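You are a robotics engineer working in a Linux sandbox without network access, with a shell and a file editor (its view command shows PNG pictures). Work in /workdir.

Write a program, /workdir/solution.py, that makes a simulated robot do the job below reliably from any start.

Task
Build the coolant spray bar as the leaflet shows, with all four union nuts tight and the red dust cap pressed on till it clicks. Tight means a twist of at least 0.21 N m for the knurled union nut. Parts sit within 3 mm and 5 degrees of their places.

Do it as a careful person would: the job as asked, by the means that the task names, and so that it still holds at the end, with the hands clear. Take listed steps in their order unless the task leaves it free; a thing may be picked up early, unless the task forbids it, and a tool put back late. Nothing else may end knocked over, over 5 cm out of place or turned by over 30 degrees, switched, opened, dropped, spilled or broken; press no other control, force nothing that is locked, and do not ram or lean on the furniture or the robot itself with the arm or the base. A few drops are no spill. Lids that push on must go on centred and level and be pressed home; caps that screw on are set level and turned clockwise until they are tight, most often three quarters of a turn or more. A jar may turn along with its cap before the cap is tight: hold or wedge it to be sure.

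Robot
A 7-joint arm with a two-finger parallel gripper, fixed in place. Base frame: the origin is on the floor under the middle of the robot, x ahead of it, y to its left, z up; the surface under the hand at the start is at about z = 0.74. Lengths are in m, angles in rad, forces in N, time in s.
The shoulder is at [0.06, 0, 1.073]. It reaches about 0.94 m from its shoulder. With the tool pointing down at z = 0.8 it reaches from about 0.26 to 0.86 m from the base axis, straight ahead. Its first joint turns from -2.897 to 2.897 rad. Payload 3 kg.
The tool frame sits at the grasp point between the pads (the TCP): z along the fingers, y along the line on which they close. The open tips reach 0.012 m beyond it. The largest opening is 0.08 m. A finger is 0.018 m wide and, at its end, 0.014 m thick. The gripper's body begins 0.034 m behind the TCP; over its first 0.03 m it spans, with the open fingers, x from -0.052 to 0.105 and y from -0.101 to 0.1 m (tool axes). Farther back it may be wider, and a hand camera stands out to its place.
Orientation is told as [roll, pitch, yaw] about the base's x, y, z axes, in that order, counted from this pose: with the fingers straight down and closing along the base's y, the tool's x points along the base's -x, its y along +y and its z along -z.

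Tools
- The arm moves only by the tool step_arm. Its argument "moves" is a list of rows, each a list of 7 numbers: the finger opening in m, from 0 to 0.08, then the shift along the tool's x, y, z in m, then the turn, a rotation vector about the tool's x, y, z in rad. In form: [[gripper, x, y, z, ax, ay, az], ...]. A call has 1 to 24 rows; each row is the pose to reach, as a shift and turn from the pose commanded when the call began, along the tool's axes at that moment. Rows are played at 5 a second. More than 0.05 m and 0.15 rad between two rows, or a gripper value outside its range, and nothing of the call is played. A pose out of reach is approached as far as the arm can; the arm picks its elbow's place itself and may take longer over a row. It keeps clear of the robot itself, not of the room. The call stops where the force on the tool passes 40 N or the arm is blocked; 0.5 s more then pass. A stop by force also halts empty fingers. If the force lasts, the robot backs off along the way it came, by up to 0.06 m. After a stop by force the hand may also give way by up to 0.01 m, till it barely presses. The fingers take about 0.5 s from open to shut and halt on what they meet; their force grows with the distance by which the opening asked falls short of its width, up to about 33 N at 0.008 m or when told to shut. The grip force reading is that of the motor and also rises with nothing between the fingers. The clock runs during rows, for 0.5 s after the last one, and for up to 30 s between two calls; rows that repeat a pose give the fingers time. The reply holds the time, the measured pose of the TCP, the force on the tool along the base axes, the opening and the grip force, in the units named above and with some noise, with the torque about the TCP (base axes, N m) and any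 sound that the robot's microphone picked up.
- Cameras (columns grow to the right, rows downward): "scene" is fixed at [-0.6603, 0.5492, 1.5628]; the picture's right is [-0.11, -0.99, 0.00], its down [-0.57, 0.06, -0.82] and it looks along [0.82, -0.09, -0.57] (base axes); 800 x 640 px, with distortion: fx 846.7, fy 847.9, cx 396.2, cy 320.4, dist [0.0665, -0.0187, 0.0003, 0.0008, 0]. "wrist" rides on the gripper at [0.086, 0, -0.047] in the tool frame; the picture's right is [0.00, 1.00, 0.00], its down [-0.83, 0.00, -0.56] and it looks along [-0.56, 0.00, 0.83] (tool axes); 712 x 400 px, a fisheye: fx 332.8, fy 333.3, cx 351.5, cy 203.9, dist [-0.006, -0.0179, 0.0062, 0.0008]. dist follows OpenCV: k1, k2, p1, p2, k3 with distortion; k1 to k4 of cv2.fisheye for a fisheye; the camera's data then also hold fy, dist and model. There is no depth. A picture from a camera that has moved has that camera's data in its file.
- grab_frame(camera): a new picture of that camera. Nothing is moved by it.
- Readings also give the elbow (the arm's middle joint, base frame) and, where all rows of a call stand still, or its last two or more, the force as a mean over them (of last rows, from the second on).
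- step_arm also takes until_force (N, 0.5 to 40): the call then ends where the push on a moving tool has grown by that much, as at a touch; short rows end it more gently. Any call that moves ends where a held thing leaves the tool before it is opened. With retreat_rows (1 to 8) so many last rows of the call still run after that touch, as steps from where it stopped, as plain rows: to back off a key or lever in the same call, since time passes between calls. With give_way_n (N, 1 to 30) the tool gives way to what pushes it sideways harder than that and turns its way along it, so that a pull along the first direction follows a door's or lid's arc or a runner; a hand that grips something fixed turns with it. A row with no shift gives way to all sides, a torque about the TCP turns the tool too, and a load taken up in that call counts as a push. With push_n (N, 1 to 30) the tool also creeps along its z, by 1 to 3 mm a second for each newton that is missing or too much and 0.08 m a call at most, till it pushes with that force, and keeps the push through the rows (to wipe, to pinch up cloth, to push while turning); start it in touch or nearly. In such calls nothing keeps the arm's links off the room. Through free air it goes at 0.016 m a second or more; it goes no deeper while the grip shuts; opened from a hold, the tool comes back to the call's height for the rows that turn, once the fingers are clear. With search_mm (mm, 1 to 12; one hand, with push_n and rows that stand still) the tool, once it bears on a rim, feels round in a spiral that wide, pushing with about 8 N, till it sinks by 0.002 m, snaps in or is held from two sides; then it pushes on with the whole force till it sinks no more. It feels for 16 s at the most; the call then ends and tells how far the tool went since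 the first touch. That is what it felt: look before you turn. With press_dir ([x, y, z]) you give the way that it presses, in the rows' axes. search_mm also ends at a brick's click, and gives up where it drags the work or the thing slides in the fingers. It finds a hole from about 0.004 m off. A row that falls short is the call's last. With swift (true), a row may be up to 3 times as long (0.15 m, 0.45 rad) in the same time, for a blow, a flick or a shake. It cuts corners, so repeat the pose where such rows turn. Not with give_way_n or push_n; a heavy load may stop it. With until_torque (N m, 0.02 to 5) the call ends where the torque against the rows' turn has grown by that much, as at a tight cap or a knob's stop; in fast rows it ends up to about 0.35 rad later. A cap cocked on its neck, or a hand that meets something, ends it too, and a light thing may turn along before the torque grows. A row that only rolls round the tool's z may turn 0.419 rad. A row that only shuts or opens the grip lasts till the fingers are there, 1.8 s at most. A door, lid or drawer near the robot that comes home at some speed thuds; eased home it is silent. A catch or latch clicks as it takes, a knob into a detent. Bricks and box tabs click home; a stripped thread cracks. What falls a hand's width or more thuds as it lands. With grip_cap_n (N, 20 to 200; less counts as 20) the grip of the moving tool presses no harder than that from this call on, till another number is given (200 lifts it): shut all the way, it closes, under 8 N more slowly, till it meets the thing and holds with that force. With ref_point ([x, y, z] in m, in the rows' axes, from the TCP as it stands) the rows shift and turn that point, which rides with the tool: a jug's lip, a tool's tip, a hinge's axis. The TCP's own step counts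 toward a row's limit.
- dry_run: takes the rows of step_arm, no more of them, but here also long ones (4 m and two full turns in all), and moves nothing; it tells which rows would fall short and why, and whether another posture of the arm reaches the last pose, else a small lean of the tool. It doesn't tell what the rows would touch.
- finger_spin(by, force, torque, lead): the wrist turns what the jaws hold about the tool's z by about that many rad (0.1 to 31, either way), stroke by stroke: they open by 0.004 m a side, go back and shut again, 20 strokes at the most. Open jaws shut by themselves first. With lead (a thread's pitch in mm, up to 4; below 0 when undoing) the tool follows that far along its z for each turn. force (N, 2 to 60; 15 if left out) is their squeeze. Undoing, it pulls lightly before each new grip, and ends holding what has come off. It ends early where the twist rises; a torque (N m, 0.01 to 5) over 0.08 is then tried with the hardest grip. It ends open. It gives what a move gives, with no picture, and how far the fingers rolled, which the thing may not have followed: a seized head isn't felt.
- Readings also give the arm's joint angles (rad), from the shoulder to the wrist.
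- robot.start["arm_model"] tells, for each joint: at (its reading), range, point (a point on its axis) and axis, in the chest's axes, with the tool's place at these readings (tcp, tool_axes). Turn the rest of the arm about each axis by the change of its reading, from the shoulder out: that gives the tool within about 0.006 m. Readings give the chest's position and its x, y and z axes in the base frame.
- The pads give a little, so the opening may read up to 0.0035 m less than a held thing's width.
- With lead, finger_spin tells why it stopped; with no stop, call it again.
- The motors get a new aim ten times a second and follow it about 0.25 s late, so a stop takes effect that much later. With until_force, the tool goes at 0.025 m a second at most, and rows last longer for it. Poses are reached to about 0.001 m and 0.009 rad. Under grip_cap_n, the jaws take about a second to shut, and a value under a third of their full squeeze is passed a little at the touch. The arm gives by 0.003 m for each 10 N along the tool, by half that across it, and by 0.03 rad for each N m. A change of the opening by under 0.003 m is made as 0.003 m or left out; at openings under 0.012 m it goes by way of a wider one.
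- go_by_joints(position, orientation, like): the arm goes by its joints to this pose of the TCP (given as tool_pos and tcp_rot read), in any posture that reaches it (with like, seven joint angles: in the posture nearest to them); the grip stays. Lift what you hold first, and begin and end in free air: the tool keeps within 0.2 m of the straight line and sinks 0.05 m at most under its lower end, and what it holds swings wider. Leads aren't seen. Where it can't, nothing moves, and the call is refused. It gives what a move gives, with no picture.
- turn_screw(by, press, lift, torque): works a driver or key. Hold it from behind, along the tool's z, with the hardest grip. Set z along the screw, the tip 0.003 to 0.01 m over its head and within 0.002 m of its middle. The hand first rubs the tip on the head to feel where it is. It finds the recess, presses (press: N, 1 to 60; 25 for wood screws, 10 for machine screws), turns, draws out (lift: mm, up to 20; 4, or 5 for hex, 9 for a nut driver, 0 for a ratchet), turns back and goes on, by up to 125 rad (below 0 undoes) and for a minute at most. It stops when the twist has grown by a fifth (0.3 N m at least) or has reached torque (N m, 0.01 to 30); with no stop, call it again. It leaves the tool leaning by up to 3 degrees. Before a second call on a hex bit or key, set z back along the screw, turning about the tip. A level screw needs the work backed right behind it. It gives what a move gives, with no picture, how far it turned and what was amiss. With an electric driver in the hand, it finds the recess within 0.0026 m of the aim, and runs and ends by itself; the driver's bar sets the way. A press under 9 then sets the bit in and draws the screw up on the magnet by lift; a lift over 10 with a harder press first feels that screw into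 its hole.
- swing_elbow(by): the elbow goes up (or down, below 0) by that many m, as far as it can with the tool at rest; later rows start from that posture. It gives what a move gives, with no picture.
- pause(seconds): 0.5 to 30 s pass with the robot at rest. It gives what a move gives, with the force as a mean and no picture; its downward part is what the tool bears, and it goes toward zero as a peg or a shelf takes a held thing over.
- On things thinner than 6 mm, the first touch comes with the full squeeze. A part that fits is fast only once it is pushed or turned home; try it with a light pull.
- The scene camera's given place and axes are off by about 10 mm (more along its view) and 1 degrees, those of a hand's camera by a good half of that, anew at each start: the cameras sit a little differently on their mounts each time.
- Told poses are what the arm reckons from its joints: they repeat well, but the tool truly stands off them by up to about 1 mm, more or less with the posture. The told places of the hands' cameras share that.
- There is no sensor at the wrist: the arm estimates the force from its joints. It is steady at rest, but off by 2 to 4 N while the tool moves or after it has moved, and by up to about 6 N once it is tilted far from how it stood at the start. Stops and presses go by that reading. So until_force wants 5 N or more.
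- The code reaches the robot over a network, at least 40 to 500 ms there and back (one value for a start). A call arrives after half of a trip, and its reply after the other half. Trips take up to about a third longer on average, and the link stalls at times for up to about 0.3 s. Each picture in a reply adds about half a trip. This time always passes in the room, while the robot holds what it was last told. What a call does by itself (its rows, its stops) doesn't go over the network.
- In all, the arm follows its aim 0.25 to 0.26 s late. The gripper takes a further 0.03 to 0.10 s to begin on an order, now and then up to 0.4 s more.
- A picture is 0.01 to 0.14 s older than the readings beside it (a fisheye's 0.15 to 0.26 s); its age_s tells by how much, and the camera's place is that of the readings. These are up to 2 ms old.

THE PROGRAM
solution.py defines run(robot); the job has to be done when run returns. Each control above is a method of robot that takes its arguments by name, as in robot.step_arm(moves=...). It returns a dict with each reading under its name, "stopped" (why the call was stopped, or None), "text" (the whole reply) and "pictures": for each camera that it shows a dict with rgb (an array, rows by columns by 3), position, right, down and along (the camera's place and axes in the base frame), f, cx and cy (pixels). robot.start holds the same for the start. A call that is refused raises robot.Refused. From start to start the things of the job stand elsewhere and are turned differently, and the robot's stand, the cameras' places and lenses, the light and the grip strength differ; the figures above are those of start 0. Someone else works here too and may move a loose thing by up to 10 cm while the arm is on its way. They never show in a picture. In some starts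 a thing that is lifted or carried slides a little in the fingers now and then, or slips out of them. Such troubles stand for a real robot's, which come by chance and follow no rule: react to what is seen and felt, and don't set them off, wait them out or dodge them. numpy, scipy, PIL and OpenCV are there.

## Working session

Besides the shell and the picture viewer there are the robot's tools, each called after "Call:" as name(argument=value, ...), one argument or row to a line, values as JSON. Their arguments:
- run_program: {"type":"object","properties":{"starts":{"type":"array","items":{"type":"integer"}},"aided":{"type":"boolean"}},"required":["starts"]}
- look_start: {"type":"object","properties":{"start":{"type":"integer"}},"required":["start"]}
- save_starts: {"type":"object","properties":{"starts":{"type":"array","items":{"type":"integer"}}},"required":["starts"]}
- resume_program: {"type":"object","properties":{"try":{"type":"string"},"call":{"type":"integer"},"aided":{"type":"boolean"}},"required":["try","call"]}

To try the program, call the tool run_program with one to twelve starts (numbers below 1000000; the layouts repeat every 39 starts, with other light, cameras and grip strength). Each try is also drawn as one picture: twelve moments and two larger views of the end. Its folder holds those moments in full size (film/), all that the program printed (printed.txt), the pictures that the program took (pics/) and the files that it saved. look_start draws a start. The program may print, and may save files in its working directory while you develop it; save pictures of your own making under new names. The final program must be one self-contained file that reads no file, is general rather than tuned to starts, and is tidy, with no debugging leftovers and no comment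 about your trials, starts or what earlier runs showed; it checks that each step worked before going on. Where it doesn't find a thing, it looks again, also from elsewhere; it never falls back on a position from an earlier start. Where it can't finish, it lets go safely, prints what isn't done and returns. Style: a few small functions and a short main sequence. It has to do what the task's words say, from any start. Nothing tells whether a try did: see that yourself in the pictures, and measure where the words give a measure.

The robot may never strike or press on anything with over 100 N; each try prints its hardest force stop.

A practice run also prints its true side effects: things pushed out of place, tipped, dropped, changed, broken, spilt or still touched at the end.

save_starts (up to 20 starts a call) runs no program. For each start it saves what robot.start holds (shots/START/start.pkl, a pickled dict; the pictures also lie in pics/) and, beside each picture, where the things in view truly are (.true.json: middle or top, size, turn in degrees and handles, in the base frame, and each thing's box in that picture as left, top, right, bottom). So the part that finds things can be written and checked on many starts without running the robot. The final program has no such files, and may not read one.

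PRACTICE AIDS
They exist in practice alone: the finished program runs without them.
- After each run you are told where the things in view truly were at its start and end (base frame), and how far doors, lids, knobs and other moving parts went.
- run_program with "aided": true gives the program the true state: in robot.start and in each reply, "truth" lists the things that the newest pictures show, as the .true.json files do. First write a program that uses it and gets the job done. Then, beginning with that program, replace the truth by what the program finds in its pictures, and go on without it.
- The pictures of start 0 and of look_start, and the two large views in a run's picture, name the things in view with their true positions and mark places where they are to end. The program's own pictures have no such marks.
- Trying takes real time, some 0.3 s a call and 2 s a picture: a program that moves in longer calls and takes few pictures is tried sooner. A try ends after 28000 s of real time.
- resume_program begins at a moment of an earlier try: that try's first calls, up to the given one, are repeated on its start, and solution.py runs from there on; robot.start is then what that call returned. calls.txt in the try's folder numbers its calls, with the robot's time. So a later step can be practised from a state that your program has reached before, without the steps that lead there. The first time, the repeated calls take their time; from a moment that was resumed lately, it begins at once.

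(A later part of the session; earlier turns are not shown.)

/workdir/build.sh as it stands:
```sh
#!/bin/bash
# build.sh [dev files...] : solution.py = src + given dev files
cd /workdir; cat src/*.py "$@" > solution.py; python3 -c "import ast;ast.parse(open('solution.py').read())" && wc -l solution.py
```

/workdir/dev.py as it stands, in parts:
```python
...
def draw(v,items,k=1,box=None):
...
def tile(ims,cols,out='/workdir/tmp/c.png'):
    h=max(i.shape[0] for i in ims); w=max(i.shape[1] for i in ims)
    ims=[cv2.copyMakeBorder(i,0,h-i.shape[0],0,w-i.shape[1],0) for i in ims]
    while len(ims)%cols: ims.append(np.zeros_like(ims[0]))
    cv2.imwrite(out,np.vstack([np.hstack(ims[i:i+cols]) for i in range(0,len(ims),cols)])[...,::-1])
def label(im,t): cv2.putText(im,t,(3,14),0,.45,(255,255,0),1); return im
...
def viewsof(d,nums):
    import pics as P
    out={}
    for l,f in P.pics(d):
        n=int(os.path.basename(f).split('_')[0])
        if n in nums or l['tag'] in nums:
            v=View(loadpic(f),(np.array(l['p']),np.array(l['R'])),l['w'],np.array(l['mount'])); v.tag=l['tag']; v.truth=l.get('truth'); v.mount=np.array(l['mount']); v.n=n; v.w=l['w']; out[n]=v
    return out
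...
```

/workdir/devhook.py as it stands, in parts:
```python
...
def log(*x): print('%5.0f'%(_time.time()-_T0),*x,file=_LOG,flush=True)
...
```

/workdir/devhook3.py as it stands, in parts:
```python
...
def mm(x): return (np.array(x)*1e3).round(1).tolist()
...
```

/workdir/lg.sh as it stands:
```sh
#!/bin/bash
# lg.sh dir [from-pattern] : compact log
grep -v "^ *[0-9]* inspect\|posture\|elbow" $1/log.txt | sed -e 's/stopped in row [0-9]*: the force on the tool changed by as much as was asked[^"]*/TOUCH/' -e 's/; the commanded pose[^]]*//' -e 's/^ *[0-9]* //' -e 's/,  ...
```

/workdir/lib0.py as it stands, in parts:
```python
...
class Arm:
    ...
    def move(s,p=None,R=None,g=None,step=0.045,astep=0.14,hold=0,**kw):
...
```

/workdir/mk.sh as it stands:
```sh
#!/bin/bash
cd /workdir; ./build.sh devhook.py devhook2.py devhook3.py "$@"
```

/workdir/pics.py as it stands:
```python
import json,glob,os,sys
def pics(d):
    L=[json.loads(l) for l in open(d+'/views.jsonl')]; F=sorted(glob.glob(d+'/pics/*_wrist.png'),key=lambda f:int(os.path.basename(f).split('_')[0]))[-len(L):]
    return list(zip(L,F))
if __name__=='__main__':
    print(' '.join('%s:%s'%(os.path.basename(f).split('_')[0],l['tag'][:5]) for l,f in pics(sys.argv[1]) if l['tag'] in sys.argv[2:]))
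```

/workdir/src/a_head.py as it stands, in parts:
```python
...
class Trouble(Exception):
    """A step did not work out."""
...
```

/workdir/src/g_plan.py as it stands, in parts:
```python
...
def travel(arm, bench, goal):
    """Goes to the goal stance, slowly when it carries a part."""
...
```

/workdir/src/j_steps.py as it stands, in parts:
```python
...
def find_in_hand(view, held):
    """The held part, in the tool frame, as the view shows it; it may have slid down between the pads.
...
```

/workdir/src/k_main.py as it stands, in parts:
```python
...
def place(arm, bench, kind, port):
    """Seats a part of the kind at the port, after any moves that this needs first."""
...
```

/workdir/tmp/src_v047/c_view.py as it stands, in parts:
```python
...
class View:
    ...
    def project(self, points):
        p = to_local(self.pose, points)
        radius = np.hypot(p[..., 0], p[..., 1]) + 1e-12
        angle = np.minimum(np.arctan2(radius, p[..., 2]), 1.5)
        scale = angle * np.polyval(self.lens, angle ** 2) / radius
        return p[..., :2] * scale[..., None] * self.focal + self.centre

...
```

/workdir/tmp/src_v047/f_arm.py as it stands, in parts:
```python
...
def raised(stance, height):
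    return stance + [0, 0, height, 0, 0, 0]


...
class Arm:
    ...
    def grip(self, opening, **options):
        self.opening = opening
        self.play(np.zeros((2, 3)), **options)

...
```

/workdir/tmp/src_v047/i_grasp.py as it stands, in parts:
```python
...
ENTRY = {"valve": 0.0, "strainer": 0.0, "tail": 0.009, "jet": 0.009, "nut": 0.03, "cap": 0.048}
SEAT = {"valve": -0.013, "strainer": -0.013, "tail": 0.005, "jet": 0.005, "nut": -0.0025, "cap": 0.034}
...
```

Call:
resume_program(
  try="048_start67",
  call=696,
  aided=true,
)

```text
start 67: the program ran to its end; ended at 1578 s after 82 calls; force stops 0; side effects: none; picture: runs/049_start67/film.png
truly, at the start (base frame, m): spray bar body middle [0.283, 0.564, 0.766], turned -157.0 degrees; white check valve middle [0.016, 0.585, 0.751], turned -65.0 degrees; steel hose tail middle [0.081, 0.76, 0.776], turned 130.0 degrees; blue strainer middle [0.133, 0.55, 0.748], turned 92.0 degrees; brass spray jet middle [0.165, 0.575, 0.747], turned 27.0 degrees; blue strainer middle [-0.021, 0.634, 0.751], turned -18.0 degrees; brass spray jet middle [0.166, 0.675, 0.767], turned -84.0 degrees; blue strainer middle [0.065, 0.533, 0.751], turned 107.0 degrees; brass spray jet middle [0.039, 0.803, 0.767], turned -91.0 degrees; knurled union nut middle [0.368, 0.343, 0.769], turned -179.0 degrees; knurled union nut middle [0.531, 0.195, 0.769], turned -140.0 degrees; knurled union nut middle [0.361, 0.459, 0.751], turned 166.0 degrees; knurled union nut middle [0.623, 0.314, 0.769], turned -130.0 degrees; red dust cap middle [0.413, 0.256, 0.749], turned -77.0 degrees; black parts board middle [0.078, 0.714, 0.749], turned -45.0 degrees
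truly, at the end (base frame, m): spray bar body middle [0.283, 0.564, 0.766], turned -157.0 degrees; white check valve middle [0.364, 0.598, 0.79], turned -93.0 degrees; steel hose tail middle [0.364, 0.598, 0.819], turned 94.0 degrees; blue strainer middle [0.202, 0.529, 0.79], turned -42.0 degrees; brass spray jet middle [0.165, 0.575, 0.747], turned 27.0 degrees; blue strainer middle [0.254, 0.551, 0.79], turned -18.0 degrees; blue strainer middle [0.305, 0.573, 0.79], turned 107.0 degrees; knurled union nut middle [0.368, 0.343, 0.769], turned -179.0 degrees; knurled union nut middle [0.531, 0.195, 0.769], turned -140.0 degrees; knurled union nut middle [0.361, 0.459, 0.751], turned 166.0 degrees; knurled union nut middle [0.623, 0.314, 0.769], turned -130.0 degrees; red dust cap middle [0.413, 0.256, 0.749], turned -77.0 degrees; spray bar leaflet middle [0.515, 0.733, 0.873], turned -42.0 degrees; black parts board middle [0.486, 0.337, 0.749], turned -37.0 degrees; black parts board middle [0.078, 0.714, 0.749], turned -45.0 degrees
```

```bash
cd /workdir; W=220 ./lg.sh runs/049_start67 | tail -30
```

```text
CK 696 ('place','tail',0)
SEARCH_BAR tail 1350.2
  bar gives ['tail [376.9,586.7,798.0] t31 f0.60'] [([0.377,0.587,0.798],31)]
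PICK tail [376.9,586.7,798.0] t31 f0.60 -> port w11.0 pitch [ 4. 35.] t 1507.6
  refit tail [377.2,586.2,798.0] t31 f0.51  TRUE [377.0,587.0,798.0] t31
  lower 0.8115 left 1.0 t1544.3 [0.3761,0.587,0.8125] F[1.2,1.4,2.2] w0.0189 []
  lower 0.8035 left -0.0 t1546.1 [0.3763,0.5865,0.8035] F[0.3,1.1,1.9] w0.0186 []
  picked [-12.8,-0.3,23.5] 35 t1549.2 [0.3759,0.5867,0.8217] F[0.2,0.7,-1.6] w0.0112 []
INSERT 1549.2
  inhand [-13.0,-0.0,23.2] 34.9 f0.23 [365.5,597.5,837.3]  TRUE [366.0,597.0,837.0] t1
  port [-0.6,0.3,0.1]
  aim [361.2,599.6,823.3] [  0.   34.9 150.1]
  inhand [-13.0,-0.0,23.2] 34.9 f0.22 [363.3,598.5,829.1]  TRUE [364.0,598.0,829.0] t1
  port [-0.6,0.2,0.0]
  aim [361.3,599.5,823.2] [  0.   34.9 149.7]
  lower 0.8237 left 0.8 t1573.1 [0.3611,0.5996,0.8245] F[-0.5,1.6,-0.7] w0.0112 []
IS_SEATED 1576.4
  port [-0.5,0.4,-0.0]
  seated tail  [-0.1,0.2,-0.5] f0.75  TRUE [364.0,598.0,819.0] t0
end 1577.7
```

```bash
cd /workdir
cat > tmp/x11.py <<'E'
MAXT=6000; MAXTROUBLE=16
_insert0=insert; _DROP={}; _RNG=[None]
def insert(arm,b,move,port):
    k=move.part.kind
    if _RNG[0] is None:
        _RNG[0]=np.random.default_rng(int(abs(arm.robot.start['tool_pos'][1])*1e5)); 
        for kind in _RNG[0].choice(['valve','tail','jet','nut','cap','strainer'],4,replace=False,p=[.2,.25,.12,.2,.15,.08]): _DROP[str(kind)]=0 if kind in('valve','tail','cap') else int(_RNG[0].integers(1,4))
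        log('DROPS',_DROP)
    if _DROP.get(k)==port:
        del _DROP[k]; r=_RNG[0]
        off=b.bar[1]@[r.choice([-1,1])*r.uniform(.014,.03) if 0<port<3 else (1 if port==0 else -1)*r.uniform(.012,.03),r.uniform(-.016,.016),0]
        depth=ENTRY['cap' if (k,port)==('nut',0) else k]-SEAT[k]
        s=raised(move.place,depth+.014); s[:3]+=off; travel(arm,b,s); log('DROP',k,port,mm(off),arm.reply['time_s'])
        arm.grip(arm.width+.012); arm.grip(0.0); raise Trouble('forced drop')
    return _insert0(arm,b,move,port)
STEPS=[s for s in STEPS if not (s[0].__name__=='tighten' and s[2]>0)]
E
./mk.sh tmp/x11.py
```

```text
1854 solution.py
```

Call:
run_program(
  starts=[40,41,43,44,45,46,47,49,50,51],
  aided=true,
)

```text
start 40: the program ran to its end; ended at 3788 s after 1933 calls; force stops 0; side effects: none; picture: runs/050_start40/film.png
truly, at the start (base frame, m): spray bar body middle [0.546, 0.34, 0.766], turned 81.0 degrees; white check valve middle [0.315, 0.484, 0.756], turned -107.0 degrees; steel hose tail middle [0.329, 0.583, 0.776], turned 130.0 degrees; blue strainer middle [0.144, 0.533, 0.751], turned -90.0 degrees; brass spray jet middle [0.242, 0.677, 0.748], turned -132.0 degrees; blue strainer middle [0.28, 0.398, 0.751], turned 167.0 degrees; brass spray jet middle [0.414, 0.499, 0.767], turned -84.0 degrees; blue strainer middle [0.221, 0.482, 0.751], turned -66.0 degrees; brass spray jet middle [0.286, 0.626, 0.767], turned -91.0 degrees; knurled union nut middle [0.639, 0.081, 0.769], turned -57.0 degrees; knurled union nut middle [0.762, 0.04, 0.769], turned -157.0 degrees; knurled union nut middle [0.649, 0.204, 0.769], turned 123.0 degrees; knurled union nut middle [0.74, 0.141, 0.769], turned -38.0 degrees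; red dust cap middle [0.838, 0.093, 0.767], turned 70.0 degrees; black parts board middle [0.725, 0.108, 0.749], turned -38.0 degrees
truly, at the end (base frame, m): spray bar body middle [0.546, 0.34, 0.766], turned 81.0 degrees; white check valve middle [0.533, 0.253, 0.79], turned -138.0 degrees; steel hose tail middle [0.375, 0.18, 0.746], turned -61.0 degrees; blue strainer middle [0.543, 0.316, 0.79], turned -90.0 degrees; brass spray jet middle [0.242, 0.677, 0.748], turned -132.0 degrees; blue strainer middle [0.56, 0.427, 0.79], turned 122.0 degrees; brass spray jet middle [0.414, 0.498, 0.767], turned -84.0 degrees; blue strainer middle [0.551, 0.371, 0.79], turned -171.0 degrees; brass spray jet middle [0.286, 0.626, 0.767], turned -91.0 degrees; knurled union nut middle [0.639, 0.081, 0.769], turned -57.0 degrees; knurled union nut middle [0.69, 0.104, 0.769], turned 177.0 degrees; knurled union nut middle [0.649, 0.204, 0.769], turned 123.0 degrees; knurled union nut middle [0.74, 0.141, 0.769], turned -38.0 degrees; red dust cap middle [0.838, 0.093, 0.767], turned 70.0 degrees; spray bar leaflet middle [0.75, 0.557, 0.873], turned -44.0 degrees; black parts board middle [0.325, 0.537, 0.749], turned -45.0 degrees
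port 2: forced drop
port 1: forced drop
port 1: there is no tail that can be taken
port 1: there is no tail that can be taken
port 1: there is no tail that can be taken
port 1: there is no tail that can be taken
port 1: there is no tail that can be taken
port 1: there is no tail that can be taken
port 1: there is no tail that can be taken
not done: place the tail (port 1)
not done: place the jet (port 2)
not done: place the jet (port 3)
not done: place the jet (port 4)
not done: place the nut (port 1)
not done: place the nut (port 2)
not done: place the nut (port 3)
not done: place the nut (port 4)
not done: tighten the nut (port 1)
not done: place the cap (port 1)
not done: press the cap (port 1)

start 41: the program ran to its end; ended at 5010 s after 2626 calls; force stops 0; side effects: none; picture: runs/050_start41/film.png
truly, at the start (base frame, m): spray bar body middle [0.573, 0.424, 0.766], turned -138.0 degrees; white check valve middle [0.48, 0.558, 0.751], turned -133.0 degrees; steel hose tail middle [0.19, 0.657, 0.761], turned 45.0 degrees; blue strainer middle [0.392, 0.548, 0.756], turned -110.0 degrees; brass spray jet middle [0.407, 0.647, 0.767], turned 59.0 degrees; blue strainer middle [0.237, 0.576, 0.751], turned -72.0 degrees; brass spray jet middle [0.404, 0.47, 0.752], turned 136.0 degrees; blue strainer middle [0.284, 0.511, 0.751], turned -148.0 degrees; brass spray jet middle [0.322, 0.732, 0.767], turned -91.0 degrees; knurled union nut middle [0.599, 0.179, 0.769], turned 61.0 degrees; knurled union nut middle [0.841, 0.093, 0.755], turned 37.0 degrees; knurled union nut middle [0.699, 0.335, 0.769], turned -151.0 degrees; knurled union nut middle [0.701, 0.105, 0.769], turned -39.0 degrees; red dust cap middle [0.787, 0.145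, 0.767], turned -31.0 degrees; black parts board middle [0.361, 0.643, 0.749], turned -45.0 degrees
truly, at the end (base frame, m): spray bar body middle [0.572, 0.425, 0.766], turned -138.0 degrees; steel hose tail middle [0.638, 0.485, 0.819], turned 59.0 degrees; brass spray jet middle [0.549, 0.404, 0.81], turned 59.0 degrees; brass spray jet middle [0.59, 0.441, 0.81], turned 77.0 degrees; brass spray jet middle [0.507, 0.367, 0.81], turned -122.0 degrees; knurled union nut middle [0.59, 0.441, 0.801], turned 30.0 degrees; knurled union nut middle [0.507, 0.366, 0.801], turned 135.0 degrees; knurled union nut middle [0.549, 0.404, 0.801], turned -152.0 degrees; knurled union nut middle [0.638, 0.484, 0.795], turned -62.0 degrees; red dust cap middle [0.604, 0.471, 0.787], turned 146.0 degrees; black parts board middle [0.711, 0.193, 0.749], turned -52.0 degrees; black parts board middle [0.361, 0.643, 0.749], turned -45.0 degrees; spray bar leaflet middle [0.773, 0.673, 0.873], turned -54.0 degrees
port 1: forced drop
port 1: forced drop
port 2: forced drop
port 1: forced drop
port 1: there is no cap that can be taken
port 1: there is no cap that can be taken
port 1: there is no cap that can be taken
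port 1: there is no cap that can be taken
port 1: there is no cap that can be taken
port 1: there is no cap that can be taken
port 1: there is no cap that can be taken
not done: place the cap (port 1)
not done: press the cap (port 1)

start 43: the program ran to its end; ended at 5808 s after 2808 calls; force stops 0; side effects: none; picture: runs/050_start43/film.png
truly, at the start (base frame, m): spray bar body middle [0.356, 0.463, 0.766], turned 25.0 degrees; white check valve middle [0.138, 0.59, 0.756], turned -107.0 degrees; steel hose tail middle [0.026, 0.611, 0.761], turned -140.0 degrees; blue strainer middle [0.109, 0.487, 0.751], turned 109.0 degrees; brass spray jet middle [0.194, 0.647, 0.767], turned 59.0 degrees; blue strainer middle [-0.012, 0.626, 0.751], turned 159.0 degrees; brass spray jet middle [0.044, 0.566, 0.752], turned 4.0 degrees; blue strainer middle [0.089, 0.52, 0.751], turned 39.0 degrees; brass spray jet middle [0.145, 0.456, 0.752], turned 52.0 degrees; knurled union nut middle [0.489, 0.26, 0.769], turned 40.0 degrees; knurled union nut middle [0.464, 0.121, 0.769], turned 78.0 degrees; knurled union nut middle [0.631, 0.342, 0.751], turned -98.0 degrees; knurled union nut middle [0.585, 0.209, 0.769], turned 98.0 degrees; red dust cap middle [0.527, 0.102, 0.767], turned -102.0 degrees; black parts board middle [0.522, 0.205, 0.749], turned -69.0 degrees
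truly, at the end (base frame, m): spray bar body middle [0.356, 0.463, 0.766], turned 25.0 degrees; steel hose tail middle [0.276, 0.426, 0.819], turned 126.0 degrees; brass spray jet middle [0.334, 0.453, 0.81], turned 44.0 degrees; brass spray jet middle [0.385, 0.476, 0.81], turned -26.0 degrees; brass spray jet middle [0.435, 0.5, 0.81], turned 35.0 degrees; knurled union nut middle [0.276, 0.426, 0.795], turned 19.0 degrees; knurled union nut middle [0.334, 0.453, 0.801], turned 79.0 degrees; knurled union nut middle [0.436, 0.5, 0.801], turned -33.0 degrees; knurled union nut middle [0.385, 0.476, 0.801], turned 98.0 degrees; red dust cap middle [0.302, 0.453, 0.787], turned -173.0 degrees; spray bar leaflet middle [0.646, 0.587, 0.873], turned -43.0 degrees; black parts board middle [0.149, 0.644, 0.749], turned -45.0 degrees; black parts board middle [0.522, 0.205, 0.749], turned -69.0 degrees
port 1: forced drop
port 1: forced drop
port 4: forced drop
port 1: forced drop
port 1: there is no cap that can be taken
port 1: there is no cap that can be taken
port 1: there is no cap that can be taken
port 1: there is no cap that can be taken
port 1: there is no cap that can be taken
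port 1: there is no cap that can be taken
port 1: there is no cap that can be taken
not done: place the cap (port 1)
not done: press the cap (port 1)

start 44: the program ran to its end; ended at 2203 s after 1082 calls; force stops 0; side effects: none; picture: runs/050_start44/film.png
truly, at the start (base frame, m): spray bar body middle [0.582, 0.456, 0.766], turned -177.0 degrees; white check valve middle [0.422, 0.488, 0.748], turned -6.0 degrees; steel hose tail middle [0.494, 0.547, 0.747], turned -134.0 degrees; blue strainer middle [0.34, 0.47, 0.751], turned 142.0 degrees; brass spray jet middle [0.334, 0.488, 0.747], turned 136.0 degrees; blue strainer middle [0.265, 0.675, 0.756], turned 88.0 degrees; brass spray jet middle [0.449, 0.605, 0.767], turned -84.0 degrees; blue strainer middle [0.216, 0.626, 0.751], turned 74.0 degrees; brass spray jet middle [0.267, 0.543, 0.752], turned 92.0 degrees; knurled union nut middle [0.624, 0.287, 0.769], turned -121.0 degrees; knurled union nut middle [0.841, 0.117, 0.751], turned 13.0 degrees; knurled union nut middle [0.698, 0.319, 0.769], turned 41.0 degrees; knurled union nut middle [0.84, 0.229, 0.769], turned 145.0 degrees; red dust cap middle [0.895, 0.195, 0.748], turned 53.0 degrees; black parts board middle [0.756, 0.255, 0.749], turned -38.0 degrees; black parts board middle [0.361, 0.643, 0.749], turned -45.0 degrees
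truly, at the end (base frame, m): spray bar body middle [0.582, 0.456, 0.766], turned -177.0 degrees; steel hose tail middle [0.67, 0.461, 0.819], turned -54.0 degrees; brass spray jet middle [0.494, 0.452, 0.81], turned 3.0 degrees; brass spray jet middle [0.55, 0.455, 0.81], turned 170.0 degrees; brass spray jet middle [0.606, 0.458, 0.81], turned 136.0 degrees; knurled union nut middle [0.67, 0.461, 0.795], turned -142.0 degrees; knurled union nut middle [0.494, 0.452, 0.801], turned -39.0 degrees; knurled union nut middle [0.606, 0.458, 0.801], turned 41.0 degrees; knurled union nut middle [0.55, 0.455, 0.801], turned 131.0 degrees; red dust cap middle [0.67, 0.461, 0.834], turned 138.0 degrees; spray bar leaflet middle [0.762, 0.692, 0.873], turned -57.0 degrees; black parts board middle [0.756, 0.255, 0.749], turned -38.0 degrees; black parts board middle [0.361, 0.644, 0.749], turned -45.0 degrees
port 1: forced drop
port 1: forced drop
port 3: forced drop
port 4: forced drop

start 45: the program ran to its end; ended at 1820 s after 1130 calls; force stops 0; side effects: none; picture: runs/050_start45/film.png
truly, at the start (base frame, m): spray bar body middle [0.714, -0.053, 0.766], turned -132.0 degrees; white check valve middle [0.539, 0.101, 0.751], turned 87.0 degrees; steel hose tail middle [0.695, 0.28, 0.776], turned 85.0 degrees; blue strainer middle [0.549, 0.249, 0.751], turned 0.0 degrees; brass spray jet middle [0.626, 0.109, 0.752], turned -69.0 degrees; blue strainer middle [0.533, 0.174, 0.751], turned -87.0 degrees; brass spray jet middle [0.695, 0.16, 0.767], turned -129.0 degrees; blue strainer middle [0.615, 0.28, 0.756], turned -112.0 degrees; brass spray jet middle [0.522, 0.319, 0.752], turned 54.0 degrees; knurled union nut middle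 [0.565, -0.274, 0.769], turned 14.0 degrees; knurled union nut middle [0.573, -0.358, 0.769], turned 18.0 degrees; knurled union nut middle [0.671, -0.216, 0.769], turned -114.0 degrees; knurled union nut middle [0.629, -0.323, 0.769], turned 161.0 degrees; red dust cap middle [0.669, -0.473, 0.749], turned -179.0 degrees; black parts board middle [0.66, -0.32, 0.749], turned -90.0 degrees
truly, at the end (base frame, m): spray bar body middle [0.714, -0.053, 0.766], turned -132.0 degrees; steel hose tail middle [0.773, 0.012, 0.819], turned 139.0 degrees; brass spray jet middle [0.73, -0.036, 0.81], turned 106.0 degrees; brass spray jet middle [0.692, -0.077, 0.81], turned 80.0 degrees; blue strainer middle [0.654, -0.119, 0.79], turned -113.0 degrees; brass spray jet middle [0.654, -0.118, 0.81], turned 9.0 degrees; knurled union nut middle [0.73, -0.036, 0.801], turned 14.0 degrees; knurled union nut middle [0.808, -0.027, 0.756], turned -16.0 degrees; knurled union nut middle [0.692, -0.077, 0.801], turned -114.0 degrees; knurled union nut middle [0.773, 0.012, 0.801], turned 170.0 degrees; red dust cap middle [0.669, -0.473, 0.749], turned -179.0 degrees; spray bar leaflet middle [0.936, -0.132, 0.873], turned -89.0 degrees; black parts board middle [0.66, 0.25, 0.749], turned -90.0 degrees; black parts board middle [0.66, -0.32, 0.749], turned -90.0 degrees
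port 1: forced drop
port 3: forced drop
port 4: forced drop
port 4: there is no nut that can be taken
port 4: there is no nut that can be taken
port 4: there is no nut that can be taken
port 4: there is no nut that can be taken
port 4: there is no nut that can be taken
port 4: there is no nut that can be taken
port 4: there is no nut that can be taken
not done: place the nut (port 4)
not done: tighten the nut (port 1)
not done: place the cap (port 1)
not done: press the cap (port 1)

start 46: the program ran to its end; ended at 2859 s after 1507 calls; force stops 0; side effects: none; picture: runs/050_start46/film.png
truly, at the start (base frame, m): spray bar body middle [0.512, 0.329, 0.766], turned 78.0 degrees; white check valve middle [0.277, 0.4, 0.751], turned 83.0 degrees; steel hose tail middle [0.382, 0.363, 0.747], turned 41.0 degrees; blue strainer middle [0.221, 0.444, 0.751], turned 58.0 degrees; brass spray jet middle [0.449, 0.452, 0.752], turned 36.0 degrees; blue strainer middle [0.148, 0.533, 0.751], turned 58.0 degrees; brass spray jet middle [0.414, 0.499, 0.767], turned -84.0 degrees; blue strainer middle [0.321, 0.357, 0.751], turned 145.0 degrees; brass spray jet middle [0.154, 0.59, 0.747], turned -127.0 degrees; knurled union nut middle [0.636, 0.156, 0.769], turned -120.0 degrees; knurled union nut middle [0.69, 0.1, 0.769], turned -22.0 degrees; knurled union nut middle [0.756, 0.29, 0.769], turned 153.0 degrees; knurled union nut middle [0.782, 0.145, 0.769], turned -123.0 degrees; red dust cap middle [0.843, 0.062, 0.749], turned 18.0 degrees; black parts board middle [0.753, 0.176, 0.749], turned -45.0 degrees
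truly, at the end (base frame, m): spray bar body middle [0.511, 0.328, 0.766], turned 78.0 degrees; steel hose tail middle [0.492, 0.243, 0.819], turned -125.0 degrees; brass spray jet middle [0.518, 0.36, 0.81], turned 81.0 degrees; brass spray jet middle [0.506, 0.305, 0.81], turned 133.0 degrees; brass spray jet middle [0.529, 0.414, 0.81], turned -153.0 degrees; knurled union nut middle [0.53, 0.414, 0.801], turned 69.0 degrees; knurled union nut middle [0.506, 0.305, 0.801], turned -23.0 degrees; knurled union nut middle [0.492, 0.242, 0.795], turned 127.0 degrees; knurled union nut middle [0.518, 0.36, 0.801], turned -123.0 degrees; red dust cap middle [0.492, 0.243, 0.835], turned 168.0 degrees; black parts board middle [0.753, 0.176, 0.749], turned -45.0 degrees; black parts board middle [0.325, 0.537, 0.749], turned -45.0 degrees; spray bar leaflet middle [0.759, 0.562, 0.873], turned -44.0 degrees
port 2: forced drop
port 3: forced drop
port 2: forced drop
port 1: forced drop
port 1: the cap is not where it was

start 47: the program ran to its end; ended at 2612 s after 1187 calls; force stops 0; side effects: none; picture: runs/050_start47/film.png
truly, at the start (base frame, m): spray bar body middle [0.589, 0.452, 0.766], turned 38.0 degrees; white check valve middle [0.297, 0.513, 0.751], turned -18.0 degrees; steel hose tail middle [0.394, 0.432, 0.761], turned -35.0 degrees; blue strainer middle [0.465, 0.475, 0.751], turned 1.0 degrees; brass spray jet middle [0.386, 0.556, 0.767], turned -149.0 degrees; blue strainer middle [0.301, 0.64, 0.756], turned 88.0 degrees; brass spray jet middle [0.356, 0.453, 0.752], turned -69.0 degrees; blue strainer middle [0.343, 0.598, 0.756], turned -67.0 degrees; brass spray jet middle [0.357, 0.696, 0.767], turned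 -91.0 degrees; knurled union nut middle [0.759, 0.228, 0.769], turned 151.0 degrees; knurled union nut middle [0.883, 0.046, 0.755], turned -151.0 degrees; knurled union nut middle [0.831, 0.377, 0.751], turned 8.0 degrees; knurled union nut middle [0.839, 0.198, 0.769], turned 89.0 degrees; red dust cap middle [0.923, 0.158, 0.767], turned 82.0 degrees; black parts board middle [0.396, 0.608, 0.749], turned -45.0 degrees
truly, at the end (base frame, m): spray bar body middle [0.588, 0.453, 0.766], turned 38.0 degrees; steel hose tail middle [0.519, 0.399, 0.819], turned -54.0 degrees; brass spray jet middle [0.657, 0.508, 0.81], turned -134.0 degrees; brass spray jet middle [0.57, 0.438, 0.81], turned -112.0 degrees; brass spray jet middle [0.613, 0.473, 0.81], turned -105.0 degrees; knurled union nut middle [0.57, 0.438, 0.801], turned 138.0 degrees; knurled union nut middle [0.657, 0.508, 0.801], turned 9.0 degrees; knurled union nut middle [0.519, 0.398, 0.795], turned 42.0 degrees; knurled union nut middle [0.613, 0.473, 0.801], turned 119.0 degrees; red dust cap middle [0.519, 0.399, 0.834], turned -9.0 degrees; black parts board middle [0.396, 0.608, 0.749], turned -45.0 degrees; spray bar leaflet middle [0.824, 0.604, 0.873], turned -45.0 degrees; black parts board middle [0.823, 0.199, 0.749], turned -58.0 degrees
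port 1: forced drop
port 1: forced drop
port 2: the jet is not seated
port 2: forced drop
port 1: forced drop

start 49: the program ran to its end; ended at 2180 s after 1166 calls; force stops 0; side effects: none; picture: runs/050_start49/film.png
truly, at the start (base frame, m): spray bar body middle [0.605, 0.354, 0.766], turned 133.0 degrees; white check valve middle [0.363, 0.46, 0.748], turned 128.0 degrees; steel hose tail middle [0.387, 0.43, 0.747], turned 138.0 degrees; blue strainer middle [0.463, 0.477, 0.756], turned -110.0 degrees; brass spray jet middle [0.299, 0.544, 0.752], turned -165.0 degrees; blue strainer middle [0.339, 0.505, 0.751], turned -80.0 degrees; brass spray jet middle [0.52, 0.534, 0.767], turned -84.0 degrees; blue strainer middle [0.439, 0.406, 0.751], turned 142.0 degrees; brass spray jet middle [0.257, 0.558, 0.752], turned -110.0 degrees; knurled union nut middle [0.753, 0.173, 0.769], turned -64.0 degrees; knurled union nut middle [0.846, -0.027, 0.755], turned 37.0 degrees; knurled union nut middle [0.781, 0.223, 0.769], turned -52.0 degrees; knurled union nut middle [0.888, 0.004, 0.755], turned 38.0 degrees; red dust cap middle [0.701, 0.109, 0.767], turned 118.0 degrees
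truly, at the end (base frame, m): spray bar body middle [0.605, 0.354, 0.766], turned 133.0 degrees; steel hose tail middle [0.664, 0.289, 0.819], turned 0.0 degrees; brass spray jet middle [0.59, 0.379, 0.807], turned 110.0 degrees; blue strainer middle [0.545, 0.419, 0.79], turned 10.0 degrees; brass spray jet middle [0.545, 0.418, 0.81], turned -9.0 degrees; blue strainer middle [0.583, 0.377, 0.79], turned -159.0 degrees; brass spray jet middle [0.621, 0.336, 0.81], turned -126.0 degrees; knurled union nut middle [0.621, 0.336, 0.801], turned -94.0 degrees; knurled union nut middle [0.602, 0.36, 0.793], turned -135.0 degrees; knurled union nut middle [0.665, 0.289, 0.801], turned -51.0 degrees; knurled union nut middle [0.888, 0.004, 0.755], turned 38.0 degrees; red dust cap middle [0.701, 0.109, 0.767], turned 118.0 degrees; black parts board middle [0.432, 0.573, 0.749], turned -45.0 degrees; black parts board middle [0.802, 0.139, 0.749], turned -52.0 degrees; spray bar leaflet middle [0.945, 0.491, 0.873], turned -51.0 degrees
port 1: forced drop
port 1: forced drop
port 2: forced drop
port 4: the arm was stopped: stopped in row 6: the held thing left the tool; the commanded pose is now the measured one
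port 4: the fingers missed the jet
port 3: forced drop
port 3: the fingers missed the jet
port 3: the fingers missed the jet
port 3: the fingers missed the jet
port 3: the fingers missed the jet
port 3: the fingers missed the jet
port 3: the fingers missed the jet
port 3: the fingers missed the jet
port 3: the fingers missed the jet
not done: place the jet (port 3)
not done: place the nut (port 3)
not done: place the nut (port 4)
not done: tighten the nut (port 1)
not done: place the cap (port 1)
not done: press the cap (port 1)

start 50: the program ran to its end; ended at 4711 s after 2567 calls; force stops 0; side effects: none; picture: runs/050_start50/film.png
truly, at the start (base frame, m): spray bar body middle [0.592, 0.452, 0.766], turned 18.0 degrees; white check valve middle [0.385, 0.626, 0.756], turned -107.0 degrees; steel hose tail middle [0.4, 0.725, 0.776], turned 130.0 degrees; blue strainer middle [0.391, 0.512, 0.748], turned 128.0 degrees; brass spray jet middle [0.284, 0.793, 0.747], turned 33.0 degrees; blue strainer middle [0.222, 0.69, 0.751], turned 128.0 degrees; brass spray jet middle [0.24, 0.64, 0.752], turned -18.0 degrees; blue strainer middle [0.315, 0.571, 0.751], turned -171.0 degrees; brass spray jet middle [0.284, 0.618, 0.752], turned 81.0 degrees; knurled union nut middle [0.629, 0.297, 0.755], turned -120.0 degrees; knurled union nut middle [0.903, 0.239, 0.769], turned 97.0 degrees; knurled union nut middle [0.751, 0.389, 0.769], turned -40.0 degrees; knurled union nut middle [0.761, 0.132, 0.751], turned -39.0 degrees; red dust cap middle [0.81, 0.338, 0.767], turned -124.0 degrees; black parts board middle [0.396, 0.679, 0.749], turned -45.0 degrees
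truly, at the end (base frame, m): spray bar body middle [0.592, 0.452, 0.766], turned 18.0 degrees; steel hose tail middle [0.508, 0.425, 0.819], turned -164.0 degrees; brass spray jet middle [0.675, 0.479, 0.81], turned 64.0 degrees; brass spray jet middle [0.622, 0.462, 0.81], turned -16.0 degrees; brass spray jet middle [0.569, 0.445, 0.81], turned 65.0 degrees; knurled union nut middle [0.622, 0.462, 0.801], turned 103.0 degrees; knurled union nut middle [0.508, 0.425, 0.795], turned -46.0 degrees; knurled union nut middle [0.569, 0.444, 0.801], turned -40.0 degrees; knurled union nut middle [0.676, 0.479, 0.801], turned -123.0 degrees; red dust cap middle [0.508, 0.425, 0.834], turned -92.0 degrees; black parts board middle [0.396, 0.679, 0.749], turned -45.0 degrees; black parts board middle [0.798, 0.282, 0.749], turned -31.0 degrees; spray bar leaflet middle [0.851, 0.651, 0.873], turned -61.0 degrees
port 1: forced drop
port 3: the arm was stopped: stopped in row 3: the held thing left the tool; the commanded pose is now the measured one
port 1: forced drop
port 1: the fingers missed the tail
port 1: the fingers missed the tail
port 1: the fingers missed the tail
port 1: the fingers missed the tail
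port 1: the fingers missed the tail
port 1: the tail is not seated
port 2: forced drop
port 3: forced drop

start 51: the program ran to its end; ended at 3627 s after 1850 calls; force stops 0; side effects: none; picture: runs/050_start51/film.png
truly, at the start (base frame, m): spray bar body middle [0.585, 0.438, 0.766], turned -138.0 degrees; white check valve middle [0.385, 0.626, 0.756], turned -107.0 degrees; steel hose tail middle [0.4, 0.725, 0.776], turned 130.0 degrees; blue strainer middle [0.508, 0.583, 0.751], turned 27.0 degrees; brass spray jet middle [0.464, 0.53, 0.752], turned 46.0 degrees; blue strainer middle [0.207, 0.675, 0.751], turned 55.0 degrees; brass spray jet middle [0.403, 0.498, 0.752], turned 79.0 degrees; blue strainer middle [0.289, 0.598, 0.751], turned 77.0 degrees; brass spray jet middle [0.35, 0.551, 0.752], turned -36.0 degrees; knurled union nut middle [0.553, 0.297, 0.755], turned -125.0 degrees; knurled union nut middle [0.879, 0.205, 0.755], turned 52.0 degrees; knurled union nut middle [0.66, 0.378, 0.769], turned -171.0 degrees; knurled union nut middle [0.907, 0.162, 0.751], turned -98.0 degrees; red dust cap middle [0.68, 0.166, 0.767], turned 86.0 degrees; black parts board middle [0.396, 0.679, 0.749], turned -45.0 degrees
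truly, at the end (base frame, m): spray bar body middle [0.584, 0.438, 0.766], turned -138.0 degrees; steel hose tail middle [0.649, 0.497, 0.819], turned 21.0 degrees; brass spray jet middle [0.519, 0.379, 0.81], turned 89.0 degrees; brass spray jet middle [0.561, 0.417, 0.81], turned 87.0 degrees; brass spray jet middle [0.602, 0.454, 0.81], turned 25.0 degrees; knurled union nut middle [0.519, 0.379, 0.801], turned 171.0 degrees; knurled union nut middle [0.561, 0.417, 0.801], turned -127.0 degrees; knurled union nut middle [0.649, 0.497, 0.795], turned 155.0 degrees; knurled union nut middle [0.602, 0.454, 0.801], turned -96.0 degrees; red dust cap middle [0.649, 0.497, 0.834], turned 167.0 degrees; spray bar leaflet middle [0.842, 0.547, 0.873], turned -45.0 degrees; black parts board middle [0.716, 0.252, 0.749], turned -36.0 degrees; black parts board middle [0.396, 0.679, 0.749], turned -45.0 degrees
port 1: forced drop
port 1: forced drop
port 1: the fingers missed the tail
port 2: the nut did not come up
port 3: the arm was stopped: stopped in row 7: the held thing left the tool; the commanded pose is now the measured one
port 3: the arm was stopped: stopped in row 5: the held thing left the tool; the commanded pose is now the measured one
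port 4: the arm was stopped: stopped in row 7: the held thing left the tool; the commanded pose is now the measured one
port 4: the arm was stopped: stopped in row 8: the held thing left the tool; the commanded pose is now the measured one
port 1: forced drop
```

```bash
cd /workdir; for s in 40 41 43 45; do echo "=== $s"; W=200 ./lg.sh runs/050_start$s | awk '/^DROP /{n++} {a[NR]=$0; if($0~/^DROP /) last=NR} END{for(i=last;i<last+32&&i<=NR;i++)print a[i]}'; done
```

```text
=== 40
DROP tail 0 [-0.8,16.6,0.0] 597.1
  ! place Trouble('forced drop')
BACK_OFF 599.7
  done back_off None
REVIEW 601.4
PERCH tail [] last f0.22  TRUE [375.0,180.0,746.0] t89
IS_SEATED 610.2
  port [-0.1,0.1,0.3]
  seated valve  [-0.1,0.0,-0.2] f0.66  TRUE [533.0,253.0,790.0] t0
  done review None
CK 345 ('place','tail',0)
search
search
search
SEARCH_BAR tail 861.0
  bar gives [] [([0.375,0.18,0.746],89)]
  ! place Trouble('there is no tail that can be taken')
BACK_OFF 1018.4
  done back_off None
REVIEW 1045.2
PERCH tail [] last f0.23  TRUE [375.0,180.0,746.0] t89
IS_SEATED 1055.5
  port [0.2,-0.1,0.0]
  seated valve  [-0.2,-0.0,-0.1] f0.60  TRUE [533.0,253.0,790.0] t0
  done review None
CK 570 ('place','tail',0)
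search
search
search
SEARCH_BAR tail 1309.6
  bar gives [] [([0.375,0.18,0.746],89)]
  ! place Trouble('there is no tail that can be taken')
=== 41
DROP cap 0 [-16.0,-13.9,0.0] 1988.6
  ! place Trouble('forced drop')
BACK_OFF 1991.2
  done back_off None
REVIEW 1992.2
PERCH cap [] last f0.00  TRUE [604.0,471.0,787.0] t90
  done review None
CK 1079 ('place','cap',0)
search
search
search
SEARCH_BAR cap 2240.5
  bar gives ['cap [604.7,471.3,785.7] t90 f0.53'] [([0.604,0.471,0.787],90)]
  ! place Trouble('there is no cap that can be taken')
BACK_OFF 2386.6
  done back_off None
REVIEW 2417.8
PERCH cap [] last f0.00  TRUE [604.0,471.0,787.0] t90
  done review None
CK 1302 ('place','cap',0)
search
search
search
SEARCH_BAR cap 2671.0
  bar gives ['cap [604.6,471.3,785.7] t90 f0.54'] [([0.604,0.471,0.787],90)]
  ! place Trouble('there is no cap that can be taken')
BACK_OFF 2804.2
  done back_off None
REVIEW 2835.4
PERCH cap [] last f0.00  TRUE [604.0,471.0,787.0] t90
  done review None
CK 1521 ('place','cap',0)
=== 43
DROP cap 0 [18.2,11.9,0.0] 2484.2
  ! place Trouble('forced drop')
BACK_OFF 2487.1
  done back_off None
REVIEW 2488.2
PERCH cap [] last f0.00  TRUE [302.0,453.0,787.0] t89
  done review None
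CK 1223 ('place','cap',0)
search
search
search
SEARCH_BAR cap 2758.1
  bar gives ['cap [301.7,453.3,786.8] t90 f0.54'] [([0.302,0.453,0.787],89)]
  ! place Trouble('there is no cap that can be taken')
BACK_OFF 2907.8
  done back_off None
REVIEW 2938.7
PERCH cap [] last f0.00  TRUE [302.0,453.0,787.0] t89
  done review None
CK 1447 ('place','cap',0)
search
search
search
SEARCH_BAR cap 3197.2
  bar gives ['cap [301.7,453.1,786.8] t90 f0.54'] [([0.302,0.453,0.787],89)]
  ! place Trouble('there is no cap that can be taken')
BACK_OFF 3357.3
  done back_off None
REVIEW 3387.6
PERCH cap [] last f0.00  TRUE [302.0,453.0,787.0] t89
  done review None
CK 1669 ('place','cap',0)
=== 45
DROP nut 3 [16.1,3.1,0.0] 1078.9
  ! place Trouble('forced drop')
BACK_OFF 1081.2
  done back_off None
REVIEW 1082.4
PERCH nut [] last f0.14  TRUE [692.0,-77.0,801.0] t0
IS_SEATED 1093.1
  port [-0.1,0.0,0.0]
  seated jet  [0.0,0.1,0.3] f0.65  TRUE [654.0,-118.0,810.0] t0
  done review None
CK 676 ('place','nut',3)
IS_SEATED 1099.4
  port [-0.1,0.0,0.0]
  seated jet  [0.0,0.1,0.3] f0.65  TRUE [654.0,-118.0,810.0] t0
search
  ! place Trouble('there is no nut that can be taken')
BACK_OFF 1186.8
  done back_off None
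REVIEW 1200.2
PERCH nut [] last f0.06  TRUE [692.0,-77.0,801.0] t0
IS_SEATED 1210.3
  port [-0.4,-0.4,-0.2]
  seated jet  [-0.3,-0.0,0.6] f0.61  TRUE [654.0,-118.0,810.0] t0
  done review None
CK 751 ('place','nut',3)
IS_SEATED 1216.1
  port [-0.4,-0.3,-0.2]
  seated jet  [-0.3,-0.0,0.6] f0.61  TRUE [654.0,-118.0,810.0] t0
search
  ! place Trouble('there is no nut that can be taken')
BACK_OFF 1291.1
  done back_off None
```

```bash
cd /workdir; cat lg.sh; grep -n inspect runs/050_start45/log.txt | tail -12 | cut -c1-200; grep -n inspect runs/050_start40/log.txt | tail -8 | cut -c1-200; for s in 49 50; do echo "=== $s"; W=170 ./lg.sh runs/050_start$s '^DROP|PICK|  ! |PERCH|refit|bar gives|lower.*left [1-9]'| tail -62 | head -52; done
```

```text
#!/bin/bash
# lg.sh dir [from-pattern] : compact log
grep -v "^ *[0-9]* inspect\|posture\|elbow" $1/log.txt | sed -e 's/stopped in row [0-9]*: the force on the tool changed by as much as was asked[^"]*/TOUCH/' -e 's/; the commanded pose[^]]*//' -e 's/^ *[0-9]* //' -e 's/, /,/g' | sed -e "s/stopped in row [0-9]*: //" | grep -v "^ *done \(insert\|tighten\|is_seated True\|recover\)" | awk -v p="${2:-.}" '$0~p{f=1} f' | cut -c1-${W:-230}
183:  741 inspect [ 0.664 -0.06 ] ['jet [666.2, -87.9, 789.6] t0 f0.63']
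184:  757 inspect [ 0.644 -0.092] ['jet [666.1, -87.7, 789.6] t0 f0.64']
185:  766 inspect [ 0.7   -0.108] ['jet [666.2, -88.0, 789.6] t0 f0.61']
186:  774 inspect [ 0.84  -0.148] []
316: 1026 inspect [ 0.84  -0.032] ['nut [807.3, -25.6, 755.1] t21 f0.57']
317: 1036 inspect [0.84  0.008] ['nut [807.3, -25.9, 755.2] t21 f0.59']
338: 1138 inspect [ 0.808 -0.024] ['nut [807.1, -25.7, 755.5] t21 f0.65']
356: 1260 inspect [ 0.84  -0.028] ['nut [807.4, -25.8, 755.1] t21 f0.52']
377: 1368 inspect [ 0.84  -0.032] ['nut [807.5, -25.8, 755.2] t21 f0.58']
396: 1470 inspect [ 0.84  -0.032] ['nut [807.5, -25.7, 755.1] t21 f0.54']
415: 1557 inspect [ 0.84  -0.032] ['nut [807.6, -25.7, 754.8] t21 f0.56']
434: 1656 inspect [ 0.84  -0.032] ['nut [807.8, -25.8, 754.8] t20 f0.57']
272: 2461 inspect [0.384 0.184] []
277: 2527 inspect [0.384 0.184] []
299: 2820 inspect [0.384 0.184] []
308: 2895 inspect [0.388 0.188] []
314: 2952 inspect [0.384 0.184] []
336: 3227 inspect [0.384 0.184] []
343: 3287 inspect [0.384 0.184] []
346: 3352 inspect [0.384 0.184] []
=== 49
  refit jet [587.2,376.0,809.6] t75 f0.41  TRUE [587.0,376.0,810.0] t75
  lower 0.8228 left -0.3 t1832.4 [0.5979,0.3717,0.8225] F[2.4,1.5,1.6] w0.0187 []
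  lower 0.8148 left 7.6 t1835.1 [0.5984,0.3722,0.8224] F[2.9,1.5,2.9] w0.0187 ["TOUCH"]
  ! pick Trouble('the fingers missed the jet')
BACK_OFF 1848.0
  done back_off None
REVIEW 1863.7
PERCH jet ['jet [587.4,376.3,809.5] t75 f0.57'] last f0.23  TRUE [587.0,376.0,810.0] t75
  done review None
CK 1049 ('place','jet',2)
PICK jet [587.4,376.3,809.5] t75 f0.57 -> port w11.0 pitch [-24.  51.] t 1873.5
  refit jet [586.5,376.4,809.5] t75 f0.63  TRUE [587.0,376.0,810.0] t75
  lower 0.8239 left 0.1 t1890.6 [0.5963,0.373,0.824] F[-0.1,0.6,1.6] w0.0184 []
  lower 0.8159 left 6.6 t1893.4 [0.5966,0.3731,0.8225] F[-0.1,0.8,2.8] w0.0187 ["TOUCH"]
  ! pick Trouble('the fingers missed the jet')
BACK_OFF 1906.3
  done back_off None
REVIEW 1920.6
PERCH jet ['jet [588.4,376.6,809.6] t74 f0.57'] last f0.28  TRUE [588.0,376.0,809.0] t75
  done review None
CK 1077 ('place','jet',2)
PICK jet [588.4,376.6,809.6] t74 f0.57 -> port w11.0 pitch [-40.  34.] t 1930.6
  refit jet [588.2,376.6,809.6] t74 f0.43  TRUE [588.0,376.0,809.0] t75
  lower 0.8227 left 0.1 t1938.8 [0.5986,0.374,0.8228] F[1.5,-0.5,0.6] w0.0187 []
  lower 0.8147 left 8.2 t1941.4 [0.5995,0.3744,0.8229] F[2.2,-0.8,1.2] w0.0187 ["TOUCH"]
  ! pick Trouble('the fingers missed the jet')
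BACK_OFF 1954.0
  done back_off None
REVIEW 1970.5
PERCH jet ['jet [588.7,377.4,809.7] t63 f0.37'] last f0.31  TRUE [590.0,377.0,809.0] t79
  done review None
CK 1099 ('place','jet',2)
PICK jet [588.7,377.4,809.7] t63 f0.37 -> port w11.0 pitch [-24.  39.] t 1980.3
  refit jet [586.8,377.6,809.7] t63 f0.41  TRUE [590.0,377.0,809.0] t79
  lower 0.8236 left -0.0 t1988.8 [0.5969,0.3767,0.8236] F[0.9,0.1,-0.2] w0.0187 []
  lower 0.8156 left 6.8 t1991.6 [0.5979,0.3773,0.8224] F[0.2,-0.5,0.8] w0.0187 ["TOUCH"]
  ! pick Trouble('the fingers missed the jet')
BACK_OFF 2003.8
  done back_off None
REVIEW 2018.6
PERCH jet ['jet [589.4,379.0,806.4] t101 f0.39'] last f0.29  TRUE [590.0,379.0,807.0] t94
  done review None
CK 1122 ('place','jet',2)
PICK jet [589.4,379.0,806.4] t101 f0.39 -> 0.758 w18.0 pitch [0. 0.] t 2027.8
  refit jet [589.6,378.8,806.4] t101 f0.56  TRUE [590.0,379.0,807.0] t94
  lower 0.8201 left 0.3 t2063.6 [0.591,0.379,0.8204] F[0.1,0.7,1.0] w0.0256 []
  lower 0.8121 left 8.0 t2066.4 [0.5915,0.3794,0.8201] F[0.0,-0.6,1.4] w0.0256 ["TOUCH"]
  ! pick Trouble('the fingers missed the jet')
BACK_OFF 2078.8
  done back_off None
REVIEW 2093.4
PERCH jet ['jet [590.7,378.9,809.0] t102 f0.42'] last f0.26  TRUE [590.0,379.0,807.0] t94
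=== 50
  seated jet NO [0.1,-0.1,0.7] f0.14  TRUE [676.0,479.0,810.0] t0
  port [0.1,-0.2,-0.1]
  seated jet  [0.2,0.3,0.7] f0.66  TRUE [676.0,479.0,810.0] t0
PICK nut [761.4,131.5,751.5] t180 f0.59 -> 0.74 w29.0 pitch [-28.  52.] t 4286.4
  refit nut [761.5,131.5,751.5] t180 f0.64  TRUE [761.0,132.0,751.0] t180
  lower 0.7640 left 0.5 t4301.1 [0.762,0.1318,0.7645] F[2.6,-0.2,-0.8] w0.0378 []
  lower 0.7560 left 0.3 t4302.6 [0.7616,0.1316,0.7563] F[1.4,-1.2,0.0] w0.0378 []
  picked [-3.1,-0.0,-6.1] 152 t4305.2 [0.7613,0.1322,0.776] F[1.2,-0.9,-1.6] w0.0294 []
PUT_DOWN 4305.2
  lower 0.7653 left -0.4 t4317.5 [0.6928,0.1468,0.7649] F[1.2,1.1,-2.2] w0.0294 []
  lower 0.7573 left 0.6 t4318.9 [0.6927,0.1471,0.7579] F[2.1,0.0,-0.8] w0.0294 []
  done put_down None
PICK nut [693.7,148.5,755.0] t90 f0.56 -> port w29.0 pitch [ 40. -50.] t 4334.2
  refit nut [693.1,148.8,755.0] t90 f0.45  TRUE [693.0,149.0,755.0] t90
  lower 0.7660 left -0.6 t4344.6 [0.6939,0.161,0.7654] F[0.3,1.2,2.1] w0.0365 []
  lower 0.7580 left 0.3 t4346.0 [0.6938,0.161,0.7583] F[-0.6,1.6,1.7] w0.0365 []
  picked [16.0,0.3,17.8] -50 t4348.5 [0.6942,0.1611,0.7782] F[1.1,0.1,-1.5] w0.0291 []
INSERT 4348.5
  inhand [16.1,0.1,17.9] -50.0 f0.50 [675.7,479.8,848.8]  TRUE [675.0,480.0,849.0] t0
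  port [0.3,-0.6,0.0]
  seated jet  [0.2,0.2,0.0] f0.53  TRUE [676.0,479.0,810.0] t0
  aim [677.7,475.7,813.4] [  0.  -50.  119.8]
  lower 0.8139 left -0.2 t4368.9 [0.6775,0.4751,0.8137] F[1.2,1.3,0.6] w0.0291 ["TOUCH"]
IS_SEATED 4371.6
  port [0.1,-0.6,-0.1]
  seated nut  [-0.1,0.3,0.7] f0.48  TRUE [676.0,478.0,801.0] t0
CK 2405 ('tighten','nut',0)
TIGHTEN 4372.7
  spin [0.508 0.425 0.809 0.    0.    1.309] 1.92
  port [0.1,0.3,0.0]
  lower 0.8085 left -0.1 t4382.5 [0.5085,0.4252,0.8084] F[1.4,-0.2,1.0] w0.0371 []
  twists [0,0,1,0,1,0,0,0,0,0,0,0,0,1,1,1,1,1,1,1,1,1]
IS_SEATED 4646.2
  port [0.4,0.1,-0.1]
  seated nut  [-0.2,0.4,-0.5] f0.52  TRUE [508.0,425.0,795.0] t0
CK 2527 ('place','cap',0)
PICK cap [810.4,338.0,767.0] t0 f0.67 -> port w16.0 pitch [-12. -12.] t 4647.3
  refit cap [810.5,337.9,767.0] t0 f0.51  TRUE [811.0,338.0,767.0] t0
  lower 0.7840 left 0.4 t4657.7 [0.8136,0.3414,0.7844] F[0.8,1.7,0.6] w0.0237 []
  lower 0.7760 left 0.0 t4659.3 [0.8137,0.3415,0.776] F[1.4,-1.3,0.3] w0.0237 []
  picked [8.4,-0.3,16.5] -12 t4661.9 [0.8136,0.3414,0.7958] F[0.6,-1.3,-1.3] w0.0163 []
INSERT 4661.9
  inhand [8.3,0.0,16.3] -11.9 f0.53 [507.4,424.4,863.6]  TRUE [507.0,424.0,863.0] t0
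  port [0.1,0.2,-0.1]
  seated tail  [0.0,0.6,0.0] f0.43  TRUE [508.0,425.0,819.0] t0
  aim [509.3,430.4,843.6] [  0.  -11.9  75.5]
  lower 0.8496 left 0.1 t4679.9 [0.5094,0.4299,0.8497] F[0.5,-1.5,1.6] w0.0163 []
IS_SEATED 4682.7
  port [0.2,0.1,-0.1]
  seated cap  [-0.3,-0.6,0.2] f0.55  TRUE [508.0,425.0,835.0] t0
CK 2550 ('press','cap',0)
PRESS 4683.8
```

```bash
cd /workdir; cat > tmp/t34.py <<'E'
import sys; sys.path.insert(0,'/workdir')
from dev import *
import pics as P
def near(d,pt,tags,k=3,h=70,n=2,after=0):
    L=[(int(os.path.basename(f).split('_')[0]),l) for l,f in P.pics(d) if any(l['tag'].startswith(t) for t in tags)]
    L=[(i,l) for i,l in L if i>after]
    L.sort(key=lambda e:np.linalg.norm(np.array(e[1]['p'])-pt))
    V=viewsof(d,[i for i,l in L[:12]]); out=[]
    for i,l in L[:12]:
        v=V[i]; c=v.project(np.array(pt))
        if 20<c[0]<690 and 20<c[1]<380 and len(out)<n: out.append(label(draw(v,[],k,(*c,h)),d[-2:]+' '+str(i)))
    return out
if __name__=='__main__':
  ims=near('runs/050_start40',[.375,.18,.746],['mid'],2,100,2,400)+near('runs/050_start41',[.604,.471,.787],['bar'],2,100,2,2000)+near('runs/050_start43',[.302,.453,.787],['bar'],2,100,2,2000)
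  ims+=near('runs/050_start45',[.808,-.027,.756],['i '],2,100,2,800)+near('runs/050_start49',[.595,.37,.8],['pick','perch'],2,100,4,1150)
  tile(ims,4)
E
python3 tmp/t34.py
```

```text
(no output)
```

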